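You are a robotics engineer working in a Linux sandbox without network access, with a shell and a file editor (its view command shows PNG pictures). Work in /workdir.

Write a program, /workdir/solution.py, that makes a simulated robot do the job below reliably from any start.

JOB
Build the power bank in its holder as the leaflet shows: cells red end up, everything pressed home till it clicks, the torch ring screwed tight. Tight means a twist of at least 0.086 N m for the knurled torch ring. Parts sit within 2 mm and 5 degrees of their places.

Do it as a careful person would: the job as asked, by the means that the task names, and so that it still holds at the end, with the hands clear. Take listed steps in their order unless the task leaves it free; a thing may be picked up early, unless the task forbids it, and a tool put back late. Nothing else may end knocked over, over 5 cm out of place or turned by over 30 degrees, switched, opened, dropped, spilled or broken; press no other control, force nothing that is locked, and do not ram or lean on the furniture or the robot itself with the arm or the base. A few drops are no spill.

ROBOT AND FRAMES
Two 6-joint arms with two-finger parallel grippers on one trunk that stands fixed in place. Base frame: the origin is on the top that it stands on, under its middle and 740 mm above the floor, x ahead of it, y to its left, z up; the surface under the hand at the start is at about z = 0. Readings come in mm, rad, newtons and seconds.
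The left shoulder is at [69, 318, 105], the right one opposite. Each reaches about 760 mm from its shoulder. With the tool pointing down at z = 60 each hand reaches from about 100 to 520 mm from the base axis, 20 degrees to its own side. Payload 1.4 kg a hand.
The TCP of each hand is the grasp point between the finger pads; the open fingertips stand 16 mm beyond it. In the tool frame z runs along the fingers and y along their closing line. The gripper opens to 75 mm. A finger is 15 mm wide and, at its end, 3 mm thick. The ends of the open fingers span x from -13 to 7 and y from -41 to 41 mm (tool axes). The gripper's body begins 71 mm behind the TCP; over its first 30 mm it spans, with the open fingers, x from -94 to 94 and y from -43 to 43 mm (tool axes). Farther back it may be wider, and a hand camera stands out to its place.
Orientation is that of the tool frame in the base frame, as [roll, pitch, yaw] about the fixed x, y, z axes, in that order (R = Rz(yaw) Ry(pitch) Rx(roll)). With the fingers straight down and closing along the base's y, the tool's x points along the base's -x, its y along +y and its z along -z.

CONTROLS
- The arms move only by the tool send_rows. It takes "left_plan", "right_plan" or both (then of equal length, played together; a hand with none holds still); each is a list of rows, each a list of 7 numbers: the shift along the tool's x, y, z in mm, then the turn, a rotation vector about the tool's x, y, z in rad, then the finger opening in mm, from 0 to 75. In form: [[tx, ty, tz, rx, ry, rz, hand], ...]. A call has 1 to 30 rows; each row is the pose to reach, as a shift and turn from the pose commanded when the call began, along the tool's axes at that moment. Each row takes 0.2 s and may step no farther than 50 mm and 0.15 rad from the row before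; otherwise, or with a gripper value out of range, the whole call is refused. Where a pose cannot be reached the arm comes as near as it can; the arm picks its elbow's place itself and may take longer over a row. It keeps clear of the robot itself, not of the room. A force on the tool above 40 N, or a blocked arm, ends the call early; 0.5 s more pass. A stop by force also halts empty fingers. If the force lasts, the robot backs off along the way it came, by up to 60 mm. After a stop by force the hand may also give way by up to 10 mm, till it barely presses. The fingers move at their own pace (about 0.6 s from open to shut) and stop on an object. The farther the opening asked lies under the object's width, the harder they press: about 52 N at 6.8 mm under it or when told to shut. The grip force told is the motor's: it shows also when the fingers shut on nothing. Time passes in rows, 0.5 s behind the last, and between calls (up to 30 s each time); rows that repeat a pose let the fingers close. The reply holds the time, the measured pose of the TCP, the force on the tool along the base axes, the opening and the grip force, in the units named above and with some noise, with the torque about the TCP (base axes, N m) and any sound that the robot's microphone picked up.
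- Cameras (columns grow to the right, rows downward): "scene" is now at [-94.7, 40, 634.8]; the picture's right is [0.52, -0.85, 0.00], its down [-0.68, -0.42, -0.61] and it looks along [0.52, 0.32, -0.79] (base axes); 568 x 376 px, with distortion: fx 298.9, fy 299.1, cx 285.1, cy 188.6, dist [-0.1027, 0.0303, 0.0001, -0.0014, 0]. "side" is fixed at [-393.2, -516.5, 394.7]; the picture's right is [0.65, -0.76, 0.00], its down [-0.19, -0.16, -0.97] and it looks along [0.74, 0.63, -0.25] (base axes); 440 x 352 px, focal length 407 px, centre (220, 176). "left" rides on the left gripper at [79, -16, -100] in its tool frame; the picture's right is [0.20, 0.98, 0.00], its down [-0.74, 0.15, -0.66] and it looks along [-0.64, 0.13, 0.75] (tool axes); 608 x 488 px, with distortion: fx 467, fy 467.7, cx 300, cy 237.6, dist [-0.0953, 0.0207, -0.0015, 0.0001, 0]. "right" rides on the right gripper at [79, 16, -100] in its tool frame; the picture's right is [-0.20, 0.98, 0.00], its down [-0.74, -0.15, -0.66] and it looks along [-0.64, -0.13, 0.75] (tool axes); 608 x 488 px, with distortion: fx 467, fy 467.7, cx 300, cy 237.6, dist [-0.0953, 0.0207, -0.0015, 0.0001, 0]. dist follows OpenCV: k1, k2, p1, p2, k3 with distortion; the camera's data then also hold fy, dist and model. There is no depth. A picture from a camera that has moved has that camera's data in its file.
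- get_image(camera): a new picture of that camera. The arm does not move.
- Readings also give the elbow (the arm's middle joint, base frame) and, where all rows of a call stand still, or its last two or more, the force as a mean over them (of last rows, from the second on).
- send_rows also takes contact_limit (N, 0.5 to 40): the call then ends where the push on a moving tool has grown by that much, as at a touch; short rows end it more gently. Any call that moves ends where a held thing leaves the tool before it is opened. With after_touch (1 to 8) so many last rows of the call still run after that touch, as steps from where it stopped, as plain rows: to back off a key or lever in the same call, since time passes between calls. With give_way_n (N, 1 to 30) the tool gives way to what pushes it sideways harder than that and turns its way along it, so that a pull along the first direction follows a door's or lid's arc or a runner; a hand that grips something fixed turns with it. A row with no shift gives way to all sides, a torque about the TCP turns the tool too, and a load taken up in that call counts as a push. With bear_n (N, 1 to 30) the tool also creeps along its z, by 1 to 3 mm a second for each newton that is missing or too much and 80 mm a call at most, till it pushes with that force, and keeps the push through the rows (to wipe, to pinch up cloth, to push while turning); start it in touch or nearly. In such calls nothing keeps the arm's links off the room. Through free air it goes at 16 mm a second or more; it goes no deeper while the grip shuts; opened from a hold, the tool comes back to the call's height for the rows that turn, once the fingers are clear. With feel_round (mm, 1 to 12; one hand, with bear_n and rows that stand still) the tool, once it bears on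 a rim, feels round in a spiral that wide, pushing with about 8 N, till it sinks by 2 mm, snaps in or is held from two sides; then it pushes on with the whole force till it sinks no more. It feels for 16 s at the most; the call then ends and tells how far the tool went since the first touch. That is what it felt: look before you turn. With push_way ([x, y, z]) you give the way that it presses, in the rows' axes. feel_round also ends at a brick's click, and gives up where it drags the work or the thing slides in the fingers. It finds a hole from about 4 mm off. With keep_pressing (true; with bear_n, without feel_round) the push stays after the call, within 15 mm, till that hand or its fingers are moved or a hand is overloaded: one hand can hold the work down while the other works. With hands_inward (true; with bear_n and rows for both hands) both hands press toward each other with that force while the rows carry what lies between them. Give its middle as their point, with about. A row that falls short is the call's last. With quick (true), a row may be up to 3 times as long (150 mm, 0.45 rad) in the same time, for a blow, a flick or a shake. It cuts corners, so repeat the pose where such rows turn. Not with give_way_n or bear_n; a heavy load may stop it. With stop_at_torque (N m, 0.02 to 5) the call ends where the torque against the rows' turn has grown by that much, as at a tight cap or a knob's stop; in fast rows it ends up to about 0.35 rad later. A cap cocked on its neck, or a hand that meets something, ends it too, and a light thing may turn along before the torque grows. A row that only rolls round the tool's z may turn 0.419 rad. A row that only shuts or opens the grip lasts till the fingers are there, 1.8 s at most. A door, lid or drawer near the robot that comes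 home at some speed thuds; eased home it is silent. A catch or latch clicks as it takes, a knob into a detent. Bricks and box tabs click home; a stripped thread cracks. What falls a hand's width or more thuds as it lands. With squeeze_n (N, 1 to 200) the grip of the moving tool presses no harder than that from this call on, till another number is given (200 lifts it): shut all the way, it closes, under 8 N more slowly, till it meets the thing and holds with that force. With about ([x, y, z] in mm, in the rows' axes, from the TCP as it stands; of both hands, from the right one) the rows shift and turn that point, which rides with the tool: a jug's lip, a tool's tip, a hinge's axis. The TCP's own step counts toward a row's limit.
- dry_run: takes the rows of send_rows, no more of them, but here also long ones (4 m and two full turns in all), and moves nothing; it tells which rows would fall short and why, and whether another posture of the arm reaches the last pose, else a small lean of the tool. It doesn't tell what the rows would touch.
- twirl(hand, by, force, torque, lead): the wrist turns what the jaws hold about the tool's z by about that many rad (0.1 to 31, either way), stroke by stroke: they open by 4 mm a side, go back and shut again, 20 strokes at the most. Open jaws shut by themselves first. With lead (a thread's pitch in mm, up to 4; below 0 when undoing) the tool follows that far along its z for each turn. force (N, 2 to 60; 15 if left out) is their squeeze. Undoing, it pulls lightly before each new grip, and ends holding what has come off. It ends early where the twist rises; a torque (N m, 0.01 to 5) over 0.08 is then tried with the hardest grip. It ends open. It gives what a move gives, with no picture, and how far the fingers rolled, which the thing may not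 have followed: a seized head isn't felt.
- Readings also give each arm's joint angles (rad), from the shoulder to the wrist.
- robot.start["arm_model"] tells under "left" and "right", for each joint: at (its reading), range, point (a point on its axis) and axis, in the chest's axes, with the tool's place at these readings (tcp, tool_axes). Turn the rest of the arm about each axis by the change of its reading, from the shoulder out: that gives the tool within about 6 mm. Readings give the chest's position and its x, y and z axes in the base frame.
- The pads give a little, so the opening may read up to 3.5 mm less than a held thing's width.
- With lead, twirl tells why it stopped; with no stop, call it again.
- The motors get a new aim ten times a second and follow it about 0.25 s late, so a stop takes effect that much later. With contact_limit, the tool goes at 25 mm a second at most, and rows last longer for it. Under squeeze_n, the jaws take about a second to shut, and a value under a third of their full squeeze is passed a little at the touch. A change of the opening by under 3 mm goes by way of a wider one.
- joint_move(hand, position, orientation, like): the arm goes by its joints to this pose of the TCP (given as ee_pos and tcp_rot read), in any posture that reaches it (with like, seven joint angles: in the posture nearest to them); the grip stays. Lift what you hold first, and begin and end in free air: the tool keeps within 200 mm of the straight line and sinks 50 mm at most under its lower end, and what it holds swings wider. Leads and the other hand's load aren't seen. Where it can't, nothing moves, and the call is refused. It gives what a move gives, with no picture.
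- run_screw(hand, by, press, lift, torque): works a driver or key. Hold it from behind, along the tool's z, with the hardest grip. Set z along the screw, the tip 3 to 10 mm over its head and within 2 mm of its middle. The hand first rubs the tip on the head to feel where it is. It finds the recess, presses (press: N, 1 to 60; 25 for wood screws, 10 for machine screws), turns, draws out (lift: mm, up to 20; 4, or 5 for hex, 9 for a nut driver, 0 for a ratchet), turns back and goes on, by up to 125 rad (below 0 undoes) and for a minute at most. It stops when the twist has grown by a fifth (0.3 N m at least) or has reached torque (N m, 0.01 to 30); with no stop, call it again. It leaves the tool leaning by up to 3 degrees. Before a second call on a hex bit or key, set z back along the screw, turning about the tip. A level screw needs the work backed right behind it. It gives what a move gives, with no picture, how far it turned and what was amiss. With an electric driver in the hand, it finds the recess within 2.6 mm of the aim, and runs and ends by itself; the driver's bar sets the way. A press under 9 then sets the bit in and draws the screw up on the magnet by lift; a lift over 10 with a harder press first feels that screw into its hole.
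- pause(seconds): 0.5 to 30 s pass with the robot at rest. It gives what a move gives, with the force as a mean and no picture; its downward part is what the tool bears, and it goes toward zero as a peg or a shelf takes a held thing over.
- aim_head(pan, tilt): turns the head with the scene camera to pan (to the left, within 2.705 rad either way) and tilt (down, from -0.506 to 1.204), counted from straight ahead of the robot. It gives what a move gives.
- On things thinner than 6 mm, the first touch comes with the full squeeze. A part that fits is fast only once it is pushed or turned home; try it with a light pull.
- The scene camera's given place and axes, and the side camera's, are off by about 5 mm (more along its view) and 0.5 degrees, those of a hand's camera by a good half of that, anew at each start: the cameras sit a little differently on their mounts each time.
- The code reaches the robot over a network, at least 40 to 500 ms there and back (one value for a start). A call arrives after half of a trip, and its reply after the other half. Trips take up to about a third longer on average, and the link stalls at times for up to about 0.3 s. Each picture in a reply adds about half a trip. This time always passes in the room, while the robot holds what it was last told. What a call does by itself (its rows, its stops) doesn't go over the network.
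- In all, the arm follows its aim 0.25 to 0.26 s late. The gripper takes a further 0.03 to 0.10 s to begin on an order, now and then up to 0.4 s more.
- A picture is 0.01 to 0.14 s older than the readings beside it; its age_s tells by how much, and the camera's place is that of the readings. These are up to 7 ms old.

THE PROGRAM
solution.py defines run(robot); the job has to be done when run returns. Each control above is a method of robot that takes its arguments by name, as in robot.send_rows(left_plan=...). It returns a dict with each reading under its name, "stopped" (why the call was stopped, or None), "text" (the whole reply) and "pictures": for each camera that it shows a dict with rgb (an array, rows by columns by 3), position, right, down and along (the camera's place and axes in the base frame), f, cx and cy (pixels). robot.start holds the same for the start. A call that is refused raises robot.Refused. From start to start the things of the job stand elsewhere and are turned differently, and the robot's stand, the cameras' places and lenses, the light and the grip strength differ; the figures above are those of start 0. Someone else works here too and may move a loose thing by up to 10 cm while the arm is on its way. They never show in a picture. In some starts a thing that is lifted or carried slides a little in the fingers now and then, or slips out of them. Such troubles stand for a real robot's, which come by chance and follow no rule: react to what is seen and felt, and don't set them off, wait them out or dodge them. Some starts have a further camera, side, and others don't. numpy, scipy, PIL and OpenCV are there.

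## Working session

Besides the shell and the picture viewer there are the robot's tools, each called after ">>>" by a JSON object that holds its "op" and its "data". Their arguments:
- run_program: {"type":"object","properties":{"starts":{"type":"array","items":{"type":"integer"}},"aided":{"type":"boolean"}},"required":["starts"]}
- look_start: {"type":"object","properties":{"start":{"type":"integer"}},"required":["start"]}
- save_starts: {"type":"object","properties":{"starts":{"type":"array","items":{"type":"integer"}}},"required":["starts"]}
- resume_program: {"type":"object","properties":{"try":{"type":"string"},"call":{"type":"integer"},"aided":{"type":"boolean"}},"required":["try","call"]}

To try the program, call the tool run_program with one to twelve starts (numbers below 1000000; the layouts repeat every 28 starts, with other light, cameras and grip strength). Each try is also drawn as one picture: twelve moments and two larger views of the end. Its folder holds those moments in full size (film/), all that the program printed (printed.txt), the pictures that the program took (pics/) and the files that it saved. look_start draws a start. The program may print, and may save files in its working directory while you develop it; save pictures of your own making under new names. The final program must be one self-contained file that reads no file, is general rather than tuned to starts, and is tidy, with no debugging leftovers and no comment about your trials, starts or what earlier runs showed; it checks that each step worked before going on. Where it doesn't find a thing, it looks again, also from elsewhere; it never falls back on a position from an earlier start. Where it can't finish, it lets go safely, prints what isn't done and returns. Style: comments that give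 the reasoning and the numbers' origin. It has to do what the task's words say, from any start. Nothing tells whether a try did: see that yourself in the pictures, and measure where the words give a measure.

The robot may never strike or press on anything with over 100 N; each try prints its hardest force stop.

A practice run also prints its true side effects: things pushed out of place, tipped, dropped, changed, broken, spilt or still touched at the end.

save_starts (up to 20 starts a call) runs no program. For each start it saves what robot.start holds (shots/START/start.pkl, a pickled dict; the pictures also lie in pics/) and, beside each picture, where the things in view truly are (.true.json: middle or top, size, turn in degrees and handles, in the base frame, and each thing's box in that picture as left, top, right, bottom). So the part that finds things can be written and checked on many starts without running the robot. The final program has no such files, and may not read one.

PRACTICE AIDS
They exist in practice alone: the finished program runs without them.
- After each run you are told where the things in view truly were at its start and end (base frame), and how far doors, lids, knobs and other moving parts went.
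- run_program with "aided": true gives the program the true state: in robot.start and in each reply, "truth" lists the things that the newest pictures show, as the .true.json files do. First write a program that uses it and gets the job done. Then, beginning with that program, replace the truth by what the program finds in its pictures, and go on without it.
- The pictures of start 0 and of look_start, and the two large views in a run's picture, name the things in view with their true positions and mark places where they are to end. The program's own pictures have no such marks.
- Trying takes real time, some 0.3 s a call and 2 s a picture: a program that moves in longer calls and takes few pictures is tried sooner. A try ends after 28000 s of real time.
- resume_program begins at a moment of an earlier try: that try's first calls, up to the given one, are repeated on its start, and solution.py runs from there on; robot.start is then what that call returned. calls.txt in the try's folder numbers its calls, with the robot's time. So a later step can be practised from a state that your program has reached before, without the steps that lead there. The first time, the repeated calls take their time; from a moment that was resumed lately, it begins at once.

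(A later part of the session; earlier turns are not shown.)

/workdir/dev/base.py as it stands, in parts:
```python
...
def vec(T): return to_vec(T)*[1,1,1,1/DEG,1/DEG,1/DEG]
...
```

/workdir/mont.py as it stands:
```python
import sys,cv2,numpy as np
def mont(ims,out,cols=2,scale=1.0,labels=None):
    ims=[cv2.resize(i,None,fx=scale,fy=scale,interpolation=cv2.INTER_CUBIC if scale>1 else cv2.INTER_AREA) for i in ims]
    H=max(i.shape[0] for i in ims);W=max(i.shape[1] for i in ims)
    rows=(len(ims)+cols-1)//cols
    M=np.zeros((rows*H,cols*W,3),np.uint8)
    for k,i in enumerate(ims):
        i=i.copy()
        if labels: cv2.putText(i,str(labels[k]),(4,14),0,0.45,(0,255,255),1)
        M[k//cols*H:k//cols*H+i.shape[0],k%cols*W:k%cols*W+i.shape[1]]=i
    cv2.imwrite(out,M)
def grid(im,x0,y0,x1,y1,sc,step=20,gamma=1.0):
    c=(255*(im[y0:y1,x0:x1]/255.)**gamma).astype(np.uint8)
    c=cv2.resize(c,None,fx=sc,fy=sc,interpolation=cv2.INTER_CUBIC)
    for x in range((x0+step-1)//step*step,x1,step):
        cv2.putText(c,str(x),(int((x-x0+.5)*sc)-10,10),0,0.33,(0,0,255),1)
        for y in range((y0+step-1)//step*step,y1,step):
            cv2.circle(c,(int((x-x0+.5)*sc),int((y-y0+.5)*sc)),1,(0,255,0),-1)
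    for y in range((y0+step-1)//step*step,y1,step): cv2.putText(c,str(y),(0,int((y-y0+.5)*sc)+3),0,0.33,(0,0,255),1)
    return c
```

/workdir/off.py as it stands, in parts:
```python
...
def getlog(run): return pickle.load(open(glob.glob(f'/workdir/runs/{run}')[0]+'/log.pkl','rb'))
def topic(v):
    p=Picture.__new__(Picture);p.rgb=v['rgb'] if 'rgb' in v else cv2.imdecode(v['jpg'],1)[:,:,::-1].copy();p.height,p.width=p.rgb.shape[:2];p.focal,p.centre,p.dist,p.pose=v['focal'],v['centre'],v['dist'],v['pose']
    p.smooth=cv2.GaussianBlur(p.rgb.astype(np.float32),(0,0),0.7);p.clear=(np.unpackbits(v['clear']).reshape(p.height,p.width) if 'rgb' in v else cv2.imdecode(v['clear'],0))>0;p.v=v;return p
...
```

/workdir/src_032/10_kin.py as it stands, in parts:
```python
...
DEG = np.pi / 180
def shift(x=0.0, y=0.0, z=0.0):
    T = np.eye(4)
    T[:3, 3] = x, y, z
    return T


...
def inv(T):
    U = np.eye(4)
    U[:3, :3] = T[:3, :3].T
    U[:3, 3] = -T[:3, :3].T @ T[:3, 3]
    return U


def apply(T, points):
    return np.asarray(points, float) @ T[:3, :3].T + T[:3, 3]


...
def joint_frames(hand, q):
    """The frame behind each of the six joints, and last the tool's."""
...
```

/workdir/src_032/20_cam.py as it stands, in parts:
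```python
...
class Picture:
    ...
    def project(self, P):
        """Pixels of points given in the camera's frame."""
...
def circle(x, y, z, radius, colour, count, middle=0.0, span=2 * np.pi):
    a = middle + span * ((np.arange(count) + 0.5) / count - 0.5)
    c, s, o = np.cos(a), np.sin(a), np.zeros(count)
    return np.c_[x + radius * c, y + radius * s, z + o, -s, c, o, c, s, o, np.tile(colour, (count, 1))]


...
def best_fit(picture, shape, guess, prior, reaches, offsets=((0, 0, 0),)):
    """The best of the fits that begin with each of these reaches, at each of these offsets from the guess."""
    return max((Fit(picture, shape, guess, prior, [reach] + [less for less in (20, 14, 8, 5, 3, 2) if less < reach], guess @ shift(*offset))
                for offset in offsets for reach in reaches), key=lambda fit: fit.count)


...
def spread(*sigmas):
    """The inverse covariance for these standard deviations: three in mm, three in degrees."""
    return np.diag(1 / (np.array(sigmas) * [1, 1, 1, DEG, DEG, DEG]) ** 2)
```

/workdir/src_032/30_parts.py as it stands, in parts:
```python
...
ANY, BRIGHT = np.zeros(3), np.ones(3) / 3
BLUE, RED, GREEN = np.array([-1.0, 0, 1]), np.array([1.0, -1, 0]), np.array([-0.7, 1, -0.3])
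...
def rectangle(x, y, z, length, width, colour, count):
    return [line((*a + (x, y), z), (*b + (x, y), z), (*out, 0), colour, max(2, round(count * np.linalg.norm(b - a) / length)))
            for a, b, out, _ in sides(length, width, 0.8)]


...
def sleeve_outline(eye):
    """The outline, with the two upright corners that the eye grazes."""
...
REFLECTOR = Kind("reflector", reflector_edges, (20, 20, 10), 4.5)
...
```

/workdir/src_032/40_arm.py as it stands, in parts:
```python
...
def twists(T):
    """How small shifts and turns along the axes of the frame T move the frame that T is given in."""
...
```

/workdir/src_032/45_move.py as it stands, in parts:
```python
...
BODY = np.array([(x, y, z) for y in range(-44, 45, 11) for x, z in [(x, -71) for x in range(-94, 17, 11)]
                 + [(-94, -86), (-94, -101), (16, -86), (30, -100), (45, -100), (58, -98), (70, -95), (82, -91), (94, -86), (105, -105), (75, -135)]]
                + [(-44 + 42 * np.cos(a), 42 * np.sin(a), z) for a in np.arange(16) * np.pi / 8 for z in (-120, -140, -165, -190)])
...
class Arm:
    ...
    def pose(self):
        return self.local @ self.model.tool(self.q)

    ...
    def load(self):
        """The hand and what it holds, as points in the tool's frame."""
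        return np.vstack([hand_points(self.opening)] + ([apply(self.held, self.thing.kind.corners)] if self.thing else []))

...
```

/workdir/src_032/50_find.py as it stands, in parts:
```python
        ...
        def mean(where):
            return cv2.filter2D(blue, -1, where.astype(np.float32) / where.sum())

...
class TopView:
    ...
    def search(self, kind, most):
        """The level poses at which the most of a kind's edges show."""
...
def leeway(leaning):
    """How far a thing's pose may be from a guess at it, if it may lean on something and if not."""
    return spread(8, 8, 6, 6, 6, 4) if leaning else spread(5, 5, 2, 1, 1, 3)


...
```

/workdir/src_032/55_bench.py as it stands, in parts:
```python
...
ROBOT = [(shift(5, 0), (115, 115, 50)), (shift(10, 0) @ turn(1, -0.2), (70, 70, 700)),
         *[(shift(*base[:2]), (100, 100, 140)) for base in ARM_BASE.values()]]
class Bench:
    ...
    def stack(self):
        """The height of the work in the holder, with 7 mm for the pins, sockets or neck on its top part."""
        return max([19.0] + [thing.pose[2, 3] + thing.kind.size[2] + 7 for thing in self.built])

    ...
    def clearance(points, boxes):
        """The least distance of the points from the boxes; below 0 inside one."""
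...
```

```bash
cd /workdir && cat dev/s3.py | head -30; python - <<'E'
from off import *
D=pickle.load(open('dry.pkl','rb'));print(len(D[0]),D[0][0])
E
grep -hE "^ grip" runs/032*/log.txt runs/030*/log.txt runs/028*/log.txt runs/031*/log.txt | python -c "
from off import *
import sys,re
o=[]
for l in sys.stdin:
    q=np.array(re.search(r' q \[(.*)\]',l)[1].split(),float)*DEG;F=joint_frames('left',q);P=apply(inv(F[1])@F[-1],BODY);o.append(np.linalg.norm(P-np.clip(P,(0,0,0),(0,0,264)),axis=1).min())
print(np.sort(o)[:14])"
```

```text
def main(robot):
    b=Bench(robot)
    for arm in b.arms: arm.learn_aim(15);arm.travel(PARKED,95)
    arm=b.arms[robot.start["head pan, tilt"][0]<0.2]
    rng=np.random.default_rng(int(abs(robot.start['left_ee_pos'][0])*10));out=[]
    def P(r,z,yaw,lean,side,sw): return shift(*ARM_BASE[arm.hand][:2])@turn(2,sw*DEG)@shift(r,0,z)@turn(1,-lean*DEG)@turn(0,side*DEG)@turn(2,yaw*DEG)@shift(z=16.6)@DOWN
    arm.travel(arm.joints(P(300,130,0,0,0,0)),95);arm.opening=30
    t=time.time()
    while len(out)<900 and time.time()-t<240:
        near=rng.random()<.7
        v=[rng.uniform(50,160) if near else rng.uniform(130,380),rng.choice([3,58,100]),rng.uniform(-150,150),rng.uniform(-40,10),rng.uniform(-30,30),rng.uniform(-100,100) if near else rng.uniform(60,110)*(1 if arm.hand=='right' else -1)]
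        T=P(*v)
        if arm.room(T)<.03: continue
        q=arm.joints(T)
        try: r=robot.r.dry_run(**arm.rows([arm.q+(q-arm.q)*np.array([a,c,c,a,a,a]) for a,c in((.3,0),(.6,0),(.8,.5),(1,1))]))
        except Exception as e: continue
        out.append((arm.hand,v,q,[str(r[k]) for k in r if 'fall short' in k]))
    pickle.dump(out,open('dry.pkl','wb'));print(len(out),sum(not o[3] for o in out))
2460 ('left', [363.23785452662815, np.int64(58), -81.80534688386206, 0.546657920625087, -13.22082905718089, -77.16295762406237], array([-1.35,  0.37, -0.01, -0.37, -0.23, -1.43]), [])
[11.12 29.15 29.75 35.85 44.45 45.96 46.4  48.45 52.04 55.87 60.7  62.81 63.61 66.44]
```

```bash
cd /workdir && cat > t45.py <<'E'
from off import *
D=pickle.load(open('dry.pkl','rb'))[0];R=[]
for h,v,q,r in D:
    F=joint_frames(h,q)
    if Bench.clearance(apply(F[-1],BODY),ROBOT[:2])<90: continue
    P=apply(inv(F[1])@F[-1],BODY);R.append((np.linalg.norm(P-np.clip(P,(0,0,0),(0,0,264)),axis=1).min(),Bench.clearance(apply(F[-1],BODY),ROBOT[2:]),bool(r)))
R=np.array(R);print(len(R))
for a in range(20,100,10): print(a,[f"{R[m,2].mean():.2f}/{m.sum()}" if m.any() else '-' for b in range(-20,70,15) for m in [(R[:,0]>=a)&(R[:,0]<a+10)&(R[:,1]>=b)&(R[:,1]<b+15)]])
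E
python t45.py
```

```text
1577
20 ['0.90/41', '0.76/51', '0.44/9', '0.31/13', '0.54/24', '-']
30 ['1.00/14', '0.85/93', '0.31/16', '0.20/15', '0.06/16', '0.20/20']
40 ['-', '0.81/48', '0.72/72', '0.11/19', '0.04/24', '0.04/23']
50 ['-', '0.50/2', '0.81/81', '0.41/34', '0.27/26', '0.00/14']
60 ['-', '-', '0.79/29', '0.69/71', '0.19/16', '0.00/7']
70 ['-', '-', '-', '0.28/36', '0.28/46', '0.00/13']
80 ['-', '-', '-', '0.33/3', '0.11/53', '0.14/22']
90 ['-', '-', '-', '-', '0.07/14', '0.18/62']
```

```bash
cd /workdir && cat > t46.py <<'E'
from off import *
S=[]
for run in sorted(glob.glob('runs/02[89]*')+glob.glob('runs/03[02]*')):
    L,V=getlog(run[5:]);last=None
    for v in V:
        if v['tag']=='reflector' and np.linalg.norm(v['fit'][:3,3])<175 and v['width']<60:
            if last is None or abs(last['q']-v['q']).max()>0.03: S.append((run[5:],v))
            last=v
if __name__=='__main__':
  ims=[];lab=[]
  for run,v in S:
    p=topic(v);x,y=np.meshgrid(np.linspace(-12,12,193),np.linspace(-12,12,193));uv=p.project(apply(v['fit'],np.stack([y,x,0*x+10],-1)))
    im=cv2.remap(p.rgb[:,:,::-1].copy(),uv[...,0].astype('f'),uv[...,1].astype('f'),cv2.INTER_CUBIC)
    for a in np.arange(12)*30*DEG:
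        for r in (8,10): cv2.circle(im,(round(96+8*r*np.cos(a)),round(96+8*r*np.sin(a))),1,(255,0,255),-1)
    ims.append(im);lab.append(f"{run[1:3]}/{run[9:]} {v['n']} w{v['width']:.0f} z{(p.pose@v['fit'])[2,3]:.0f}")
  print(len(S));mont(ims[:32],'v/a.png',8,1,lab[:32])
E
python t46.py
```

```text
36
```

View /workdir/v/a.png

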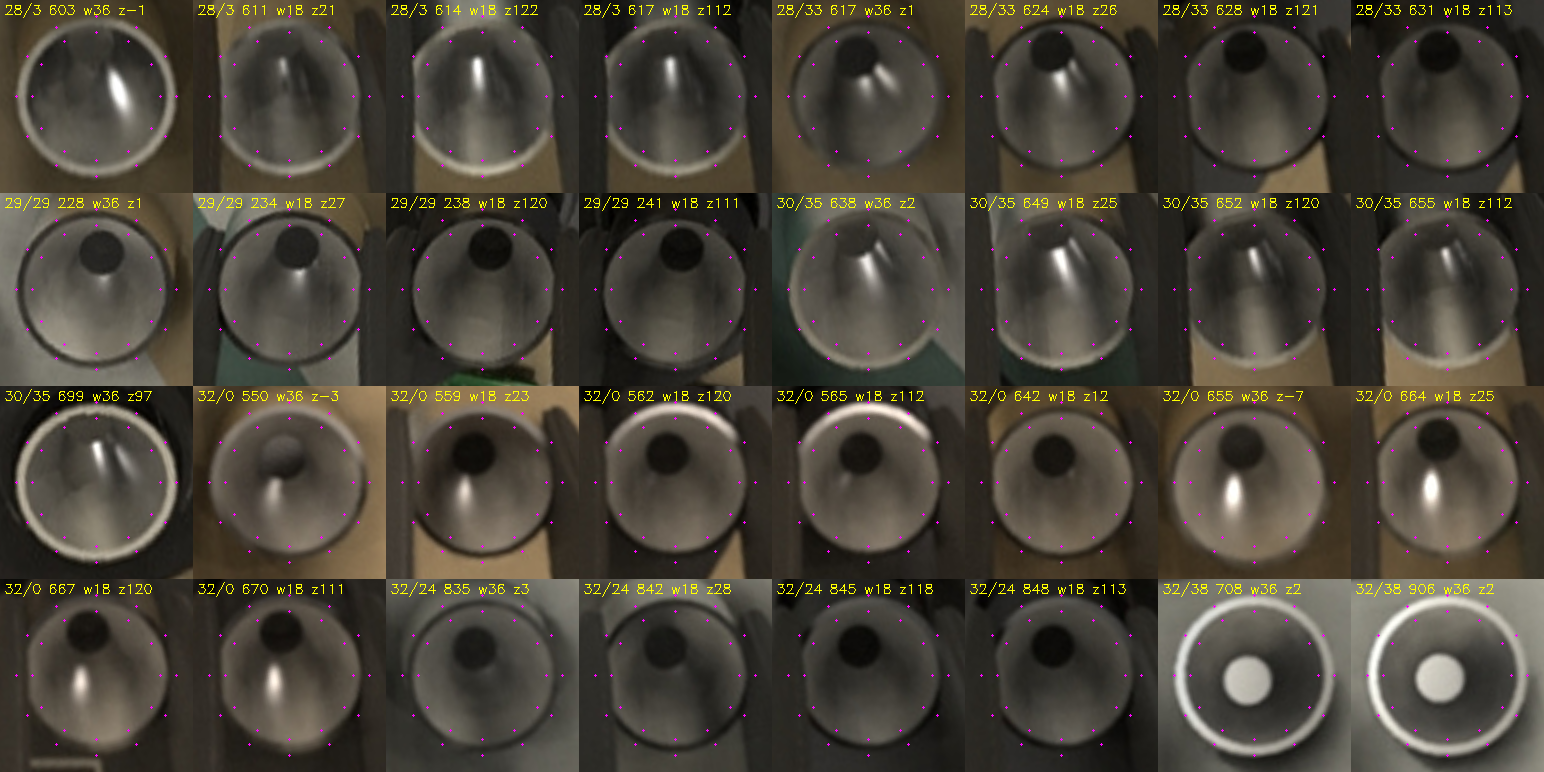

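```bash
cd /workdir && cat > t47.py <<'E'
from t46 import *
P=[(r,topic(v)) for r,v in S if not(r=='032_start0' and 550<v['n']<650) and not(r=='032_start38' and v['width']<20)]
def go(a,b,r,z,n=16):
    sh=lambda eye:np.vstack([circle(0,0,10,a,ANY,32),circle(0,0,10,b,ANY,32),circle(0,0,z,r,ANY,n)]);o=[]
    for run,p in P:
        held=p.v['width']<20;f=best_fit(p,sh,p.v['fit'],spread(3,.2,.03,.1,.1,.1) if held else leeway(False),(4,8),REFLECTOR.offsets[:5]);o.append((held,f.share,(p.pose@f.pose)[2,3],vec(inv(p.v['fit'])@f.pose)[0]))
    o=np.array(o);h=o[:,0]>0;print(a,b,r,z,o[h,1].mean().round(3),o[h,1].min().round(2),o[~h,1].mean().round(3),o[~h,2].round(1),o[h,3].mean().round(2))
for a in [(8.62,10.02,3,1),(8.7,9.65,3,1),(8.7,9.8,3,1),(8.8,9.8,3,1),(8.6,9.7,3,1),(8.7,9.7,3,.5),(8.7,9.7,3,1.5),(8.7,9.7,2.9,1)]: go(*a)
E
python t47.py; cat > t48.py <<'E'
from off import *
def mk(col):
    def sh(eye):
        rim = np.vstack(rectangle(0, 0, 0, 112, 49, col, 30));mouth = rim[:, :2] + (eye[:2] - rim[:, :2]) * 80 / eye[2]
        return np.vstack([sleeve_outline(eye), rim[(abs(mouth) < (55, 23.5)).all(1)]])
    return sh
for run in sorted(glob.glob('runs/02[589]*')+glob.glob('runs/03[02]*')):
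    V=[v for v in getlog(run[5:])[1] if v['tag']=='sleeve' and 45<v['width']<60][:3];o=[]
    for col in (-1.5*BLUE,-1.5*BLUE+BRIGHT,ANY):
        o.append([])
        for v in V:
            g=V[0]['fit'];J=twists(shift(z=-12)@v['mount']@g);pr=J.T@spread(3,.3,2,1.5,2,.5)@J;p=topic(v)
            f=best_fit(p,mk(col),g,pr,(4,14,30),[(0,0,-z) for z in range(0,45,10)]);o[-1].append(f"{f.share:.2f}/{np.linalg.norm(vec(inv(g)@f.pose)[:3]):.1f}")
    if V: print(run[5:],*[' '.join(x)+' |' for x in o])
E
python t48.py
```

```text
8.62 10.02 3 1 0.641 0.52 0.857 [-2.  -0.1 -0.7  1.  96.8 -3.1 -5.   1.4  2.   1.8  1.9  1.7  1.4] 0.13
8.7 9.65 3 1 0.688 0.52 0.889 [-0.2  0.8  1.8  3.6 99.1 -1.5 -8.7  1.9  4.3  4.1  4.2  4.   3.7] 0.12
8.7 9.8 3 1 0.693 0.5 0.895 [-0.8  0.1  0.9  3.4 98.4 -2.4 -5.5  1.2  3.2  2.9  3.   2.9  2.6] 0.02
8.8 9.8 3 1 0.696 0.49 0.895 [ -1.5  -0.6   0.2   2.2  97.6  -3.2 -10.4   0.2   2.5   2.3   2.4   2.1   1.9] -0.01
8.6 9.7 3 1 0.679 0.52 0.885 [ 0.4  1.6  2.2  4.5 99.8 -1.  -9.2  2.6  4.6  4.4  4.5  4.3  4.1] 0.2
8.7 9.7 3 0.5 0.67 0.49 0.869 [-0.2  0.4  1.7 -0.7 99.3 -2.1 -4.9  1.2  3.9  3.7  3.7  3.6  3.3] 0.01
8.7 9.7 3 1.5 0.765 0.58 0.912 [-0.1  0.9  2.   3.4 99.  -1.4 -8.7  1.9  4.   3.8  3.9  3.7  3.4] 0.02
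8.7 9.7 2.9 1 0.682 0.5 0.88 [-0.3  0.4  1.4  0.4 98.3 -1.8 -4.3  1.6  4.   3.9  4.   3.7  3.5] 0.04
025_start0 0.99/0.9 0.65/0.9 0.93/0.9 | 0.99/0.9 0.78/0.9 0.85/0.8 | 0.99/0.9 0.88/0.9 0.98/0.9 |
025_start3 0.90/0.1 0.88/0.2 0.90/0.2 | 0.96/0.0 0.94/0.2 0.97/0.2 | 0.96/0.0 0.94/0.2 0.98/0.2 |
028_start3 0.91/0.0 0.79/0.0 0.68/0.1 | 0.95/0.0 0.78/0.1 1.00/0.2 | 0.95/0.0 0.92/0.1 0.98/0.1 |
028_start33 0.78/0.0 0.88/0.2 0.76/0.3 | 0.89/0.1 1.00/0.2 0.92/0.2 | 0.88/0.1 0.99/0.2 0.91/0.2 |
029_start29 0.95/0.5 0.80/0.9 0.88/1.3 | 0.95/0.5 0.80/0.9 0.88/1.3 | 0.95/0.5 0.80/0.9 0.88/1.3 |
029_start38 0.91/0.2 0.96/1.1 0.94/23.3 | 0.91/0.2 0.96/1.1 0.93/23.3 | 0.91/0.2 0.96/1.1 0.23/18.9 |
030_start35 0.97/0.0 0.89/0.3 0.89/0.3 | 0.97/0.0 0.94/0.3 0.87/0.3 | 0.97/0.0 0.99/0.3 0.94/0.3 |
032_start0 0.91/1.0 0.86/1.5 0.63/9.3 | 0.94/0.6 0.89/1.5 0.76/0.1 | 0.94/0.6 0.97/1.5 0.87/0.1 |
032_start24 0.94/0.0 0.63/0.0 0.50/11.3 | 0.94/0.0 0.92/0.0 0.88/0.1 | 0.94/0.0 0.92/0.0 0.88/0.1 |
032_start38 0.94/0.1 0.94/0.5 0.97/24.3 | 0.94/0.1 0.94/0.5 0.95/24.3 | 0.94/0.1 0.94/0.5 0.13/14.4 |
```

```bash
cd /workdir; wc src/*; cat mk.sh; cat src/10_kin.py src/20_cam.py
```

```text
   138    612   4113 src/10_kin.py
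   189   1450   9885 src/20_cam.py
   176   1448   9477 src/30_parts.py
   181   1208   8996 src/40_arm.py
   346   2678  19456 src/45_move.py
   170   1443  10564 src/50_find.py
   292   2049  16863 src/55_bench.py
   387   3155  24280 src/60_plan.py
   310   2116  17399 src/70_job.py
  2189  16159 121033 total
#!/bin/bash
cat src/*.py dev/base.py "$@" > solution.py
import collections
import functools
import itertools

import numpy as np
import cv2
from scipy.spatial.transform import Rotation

# ----------------------------------------------------------------------------
# Poses. A pose is a 4 x 4 matrix, in mm.
# ----------------------------------------------------------------------------
DEG = np.pi / 180


def shift(x=0.0, y=0.0, z=0.0):
    T = np.eye(4)
    T[:3, 3] = x, y, z
    return T


def turn(axis, angle):
    """A turn about x, y or z (axis 0, 1, 2)."""
    i, j = (axis + 1) % 3, (axis + 2) % 3
    T = np.eye(4)
    T[i, i] = T[j, j] = np.cos(angle)
    T[j, i] = np.sin(angle)
    T[i, j] = -T[j, i]
    return T


def from_vec(v):
    """The pose of a shift (first three numbers) and a rotation vector (last three)."""
    T = np.eye(4)
    T[:3, :3] = cv2.Rodrigues(np.array(v[3:6], float))[0]
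    T[:3, 3] = v[:3]
    return T


def to_vec(T):
    return np.r_[T[:3, 3], Rotation.from_matrix(T[:3, :3]).as_rotvec()]


def inv(T):
    U = np.eye(4)
    U[:3, :3] = T[:3, :3].T
    U[:3, 3] = -T[:3, :3].T @ T[:3, 3]
    return U


def apply(T, points):
    return np.asarray(points, float) @ T[:3, :3].T + T[:3, 3]


def flat(x, y, z=0.0, yaw=0.0):
    """The pose of a thing that lies level."""
    return shift(x, y, z) @ turn(2, yaw)


def apart(T, U):
    """The level distance between two poses."""
    return np.linalg.norm((T - U)[:2, 3])


def yaw_of(T):
    return np.arctan2(T[1, 0], T[0, 0])


def tilt_of(T):
    return np.arccos(np.clip(abs(T[2, 2]), 0, 1))


def wrap(angle, period=2 * np.pi):
    return (angle + period / 2) % period - period / 2


DOWN = np.diag([-1.0, 1.0, -1.0, 1.0])  # the tool, fingers down and closing along y

# ----------------------------------------------------------------------------
# The arm. Link lengths and joint ranges are those of robot.start["arm_model"].
# Joint angles here count from the posture with the upper arm upright, the
# forearm level and the fingers down, with the same signs for both arms.
# ----------------------------------------------------------------------------
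ARM_BASE = {"left": np.array([60.0, 300.0, 105.0]), "right": np.array([60.0, -300.0, 105.0])}
JOINT_AXIS = (2, 1, 1, 1, 0, 2)
LINKS = (shift(20, 0, 0), shift(0, 0, 264), shift(245, 0, 60), shift(0, 0, -74), np.eye(4),
         shift(-44, 0, -166.3) @ DOWN)
STRETCHED = -np.arctan2(245, 60)  # the elbow when it is straight
JOINT_LOW = np.array([-2.58, -1.535, STRETCHED + 0.2, -3.106, -1.535, -2.059])
JOINT_HIGH = np.array([2.58, 2.059, 1.483, -0.035, 1.535, 2.059])


def joint_frames(hand, q):
    """The frame behind each of the six joints, and last the tool's."""
    T = shift(*ARM_BASE[hand])
    frames = []
    for axis, angle, link in zip(JOINT_AXIS, q, LINKS):
        T = T @ turn(axis, angle)
        frames.append(T)
        T = T @ link
    return frames + [T]


def tool_at(hand, q):
    return joint_frames(hand, q)[-1]


def joints_for(hand, T):
    """The elbow-up joint angles for a tool pose, or None beyond the arm's length."""
    W = T @ inv(LINKS[5])
    p = W[:3, 3] - ARM_BASE[hand]
    q1 = np.arctan2(p[1], p[0])
    R = (turn(2, -q1) @ W)[:3, :3]
    pitch = np.arctan2(R[0, 2], R[2, 2])
    q5 = -np.arcsin(np.clip(R[1, 2], -1, 1))
    q6 = np.arctan2(R[1, 0], R[1, 1])
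    r = np.hypot(p[0], p[1]) - 20 + 74 * np.sin(pitch)
    z = p[2] + 74 * np.cos(pitch)
    upper, fore = 264.0, np.hypot(245, 60)
    c = (r * r + z * z - upper ** 2 - fore ** 2) / (2 * upper * fore)
    if abs(c) > 0.985:
        return None
    elbow = np.arccos(c)
    q2 = np.arctan2(r, z) - np.arctan2(fore * np.sin(elbow), upper + fore * c)
    q3 = elbow + STRETCHED
    return np.array([q1, q2, q3, pitch - q2 - q3, q5, q6])


def read_pose(reply, hand):
    T = shift(*reply[hand + "_ee_pos"])
    T[:3, :3] = Rotation.from_euler("xyz", reply[hand + "_tcp_rot"]).as_matrix()
    return T


def read_joints(reply, hand):
    a = reply[hand + "_joint angles"]
    s = 1 if hand == "left" else -1
    return np.array([-s * a[0], a[1], a[3] - np.pi / 2, a[4] - np.pi / 2, s * (a[5] - np.pi / 2), s * a[6]])


# ----------------------------------------------------------------------------
# Pictures, and fitting a thing's edges to them.
# ----------------------------------------------------------------------------
EDGE_NOISE = 0.6  # px; three times an edge point's scatter, as neighbouring points err alike


class Picture:
    """A picture with its lens. pose is the camera's pose in the base frame, as well as it is known."""

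    def __init__(self, data):
        self.rgb = np.ascontiguousarray(data["rgb"])
        self.height, self.width = self.rgb.shape[:2]
        self.focal = np.array([data["f"], data.get("fy", data["f"])], float)
        self.centre = np.array([data["cx"], data["cy"]], float)
        self.dist = np.array(data.get("dist", np.zeros(5)), float)
        self.pose = shift(*data["position"])
        axes = np.column_stack([data["right"], data["down"], data["along"]])
        self.pose[:3, :3] = Rotation.from_matrix(axes).as_matrix()
        self.smooth = cv2.GaussianBlur(self.rgb.astype(np.float32), (0, 0), 0.7)
        self.clear = np.ones((self.height, self.width), bool)  # False where the robot hides the room

    def project(self, P):
        """Pixels of points given in the camera's frame."""
        z = np.maximum(P[..., 2], 1.0)
        x, y = np.clip(P[..., 0] / z, -3, 3), np.clip(P[..., 1] / z, -3, 3)
        k1, k2, p1, p2, k3 = self.dist
        r2 = x * x + y * y
        g = 1 + r2 * (k1 + r2 * (k2 + r2 * k3))
        u = x * g + 2 * p1 * x * y + p2 * (r2 + 2 * x * x)
        v = y * g + p1 * (r2 + 2 * y * y) + 2 * p2 * x * y
        return np.stack([u, v], -1) * self.focal + self.centre

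    def pixels(self, points):
        """Pixels of points given in the base frame."""
        return self.project(apply(inv(self.pose), points))

    def rays(self, uv):
        K = np.array([[self.focal[0], 0, self.centre[0]], [0, self.focal[1], self.centre[1]], [0, 0, 1]])
        xy = cv2.undistortPoints(np.array(uv, float).reshape(-1, 1, 2), K, self.dist)[:, 0]
        return np.c_[xy, np.ones(len(xy))]

    def on_plane(self, uv, z):
        """Where the pixels' rays meet the level plane at height z."""
        d = self.rays(uv) @ self.pose[:3, :3].T
        return self.pose[:3, 3] + d * ((z - self.pose[2, 3]) / np.minimum(d[:, 2:], -1e-3))

    def sees(self, uv, margin=2):
        u, v = np.rint(uv[..., 0]).astype(int), np.rint(uv[..., 1]).astype(int)
        inside = (u >= margin) & (u < self.width - margin) & (v >= margin) & (v < self.height - margin)
        return inside & self.clear[np.clip(v, 0, self.height - 1), np.clip(u, 0, self.width - 1)]


def sample(image, uv):
    """The image's values at a two-dimensional array of pixels."""
    uv = uv.astype(np.float32)
    return cv2.remap(image, uv[..., 0], uv[..., 1], cv2.INTER_LINEAR, borderMode=cv2.BORDER_REPLICATE)


# An edge is an array with a row for each point on it: the point (3), the edge's way (3), a way that leads
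# from its inner side to its outer (3), and weights (3) that sum the logarithms of red, green and blue
# to a value that falls by 1 or more from the inner side to the outer. Zero weights take any contrast.
def line(a, b, out, colour, count):
    a, b = np.array(a, float), np.array(b, float)
    points = a + (np.arange(count)[:, None] + 0.5) / count * (b - a)
    return np.c_[points, np.tile(np.r_[(b - a) / np.linalg.norm(b - a), out, colour], (count, 1))]


def circle(x, y, z, radius, colour, count, middle=0.0, span=2 * np.pi):
    a = middle + span * ((np.arange(count) + 0.5) / count - 0.5)
    c, s, o = np.cos(a), np.sin(a), np.zeros(count)
    return np.c_[x + radius * c, y + radius * s, z + o, -s, c, o, c, s, o, np.tile(colour, (count, 1))]


def sides(length, width, corner):
    """A rectangle's four sides without the rounded corners: ends, outward way and a count of points."""
    for out, half, across, count in (((1, 0), length / 2, width / 2, 12), ((-1, 0), length / 2, width / 2, 12),
                                     ((0, 1), width / 2, length / 2, 24), ((0, -1), width / 2, length / 2, 24)):
        out = np.array(out, float)
        along = np.array([-out[1], out[0]]) * (across - corner)
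        yield out * half - along, out * half + along, out, count


def box_outline(eye, length, width, low, high, corner, colour):
    """The outline of a box as the eye sees it: the foot of the near sides and the top of the far ones."""
    edges = []
    for a, b, out, count in sides(length, width, corner):
        z = low if (eye[:2] - a) @ out > 0 else high
        if z is not None:
            edges.append(line((*a, z), (*b, z), (*out, 0), colour, count))
    return edges


def hidden(eye, points, low, high):
    """Which points the box from corner low to corner high hides from the eye."""
    d = points - eye
    d = np.where(abs(d) < 1e-9, 1e-9, d)
    a, b = (np.array(low) - eye) / d, (np.array(high) - eye) / d
    enter, leave = np.minimum(a, b).max(-1), np.maximum(a, b).min(-1)
    return (enter < leave) & (enter < 1) & (leave > 0)


def moved(T, shape, eye):
    """The edges of a shape that has the pose T."""
    edges, R = shape(apply(inv(T), eye)), T[:3, :3]
    return np.c_[apply(T, edges[:, :3]), edges[:, 3:6] @ R.T, edges[:, 6:9] @ R.T, edges[:, 9:]]


def find_edges(picture, edges, T, reach):
    """Looks across each edge point, reach pixels either way. T takes the points to the camera's frame.

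    Gives the points that were found, the picture's normal at each, the place along it where the
    edge lies, and the number of points in sight."""
    P = apply(T, edges[:, :3])
    uv = picture.project(P)
    way = picture.project(P + 0.2 * edges[:, 3:6] @ T[:3, :3].T) - uv
    out = picture.project(P + 0.2 * edges[:, 6:9] @ T[:3, :3].T) - uv
    normal = np.c_[-way[:, 1], way[:, 0]] / (np.linalg.norm(way, axis=1, keepdims=True) + 1e-9)
    normal *= np.where((normal * out).sum(1) < 0, -1, 1)[:, None]
    seen = picture.sees(uv, 4) & (P[:, 2] > 30)
    edges, uv, normal = edges[seen], uv[seen], normal[seen]
    if not len(edges):
        return edges[:, :3], normal, np.zeros(0), 0
    steps = np.arange(-np.ceil(reach) - 2, np.ceil(reach) + 2.1, 0.5)
    across = uv[:, None] + steps[:, None] * normal[:, None]
    rgb = sample(picture.smooth, across)
    # The place of an edge comes from the plain values, as the lens blurs those evenly; its kind from the logarithms.
    slope = np.linalg.norm(rgb[:, 2:] - rgb[:, :-2], axis=2)
    before, here, after = slope[:, 2:-4], slope[:, 3:-3], slope[:, 4:-2]
    log = np.log(rgb + 12)
    fall = log[:, :-8] - log[:, 8:]
    score = np.where(edges[:, 9:].any(1)[:, None], (fall * edges[:, None, 9:]).sum(2), 3 * np.linalg.norm(fall, axis=2))
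    at = steps[4:-4] + 0.25 * (after - before) / np.maximum(2 * here - before - after, 1e-3)
    good = (here >= before) & (here > after) & (here > 2) & (score > 0.3) & picture.sees(across[:, 4:-4])
    merit = np.where(good, np.minimum(score, 1.2) * here ** 0.25 * (1 - 0.5 * (steps[4:-4] / (reach + 1)) ** 2), 0)
    best = merit.argmax(1)
    found = good.any(1)
    place = (uv * normal).sum(1) + at[np.arange(len(at)), best]
    return edges[found, :3], normal[found], place[found], len(edges)


class Fit:
    """A thing's pose in the camera's frame, as its edges in one picture give it.

    shape(eye) lists the edges; prior is the inverse covariance of the guess, in the thing's axes.
    info is the same for what the picture alone tells, share the part of the edge points in sight that fit."""

    def __init__(self, picture, shape, guess, prior, reaches=(8, 5, 3, 2), start=None):
        T = guess if start is None else start
        self.share, self.count, self.info, self.pull = 0.0, 0, np.zeros((6, 6)), np.zeros(6)
        for reach in reaches:
            points, normal, place, in_sight = find_edges(picture, shape(inv(T)[:3, 3]), T, reach)
            if len(points) < 6:
                self.share, self.count = 0.0, 0
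                break
            for width in (reach, 0.7 * reach, 0.5 * reach, 0.5 * reach):
                P = apply(T, points)
                uv = picture.project(P)
                miss = place - (uv * normal).sum(1)
                # What a millimetre along each of the thing's axes does to the point, across its edge.
                slope = np.stack([((picture.project(P + 0.01 * T[:3, k]) - uv) * normal).sum(1) * 100
                                  for k in range(3)], 1)
                J = np.c_[slope, np.cross(points, slope)]
                weight = np.clip(1 - (miss / (width + 0.3)) ** 2, 0, 1) ** 2 / EDGE_NOISE ** 2
                self.info, self.pull = (J.T * weight) @ J, J.T @ (weight * miss)
                step = np.linalg.solve(self.info + prior, self.pull + prior @ to_vec(inv(T) @ guess))
                self.pull = self.pull - self.info @ step
                T = T @ from_vec(step)
            fits = abs(miss) < 0.9
            self.count, self.share = int(fits.sum()), fits.sum() / in_sight
            self.points, self.normal, self.place = points[fits], normal[fits], place[fits]
        self.pose = T


def best_fit(picture, shape, guess, prior, reaches, offsets=((0, 0, 0),)):
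    """The best of the fits that begin with each of these reaches, at each of these offsets from the guess."""
    return max((Fit(picture, shape, guess, prior, [reach] + [less for less in (20, 14, 8, 5, 3, 2) if less < reach], guess @ shift(*offset))
                for offset in offsets for reach in reaches), key=lambda fit: fit.count)


def around(step, count=1):
    """Level offsets on a square grid, the nearest first."""
    return sorted(itertools.product(np.arange(-count, count + 1) * step, repeat=2), key=np.linalg.norm)


def spread(*sigmas):
    """The inverse covariance for these standard deviations: three in mm, three in degrees."""
    return np.diag(1 / (np.array(sigmas) * [1, 1, 1, DEG, DEG, DEG]) ** 2)
```

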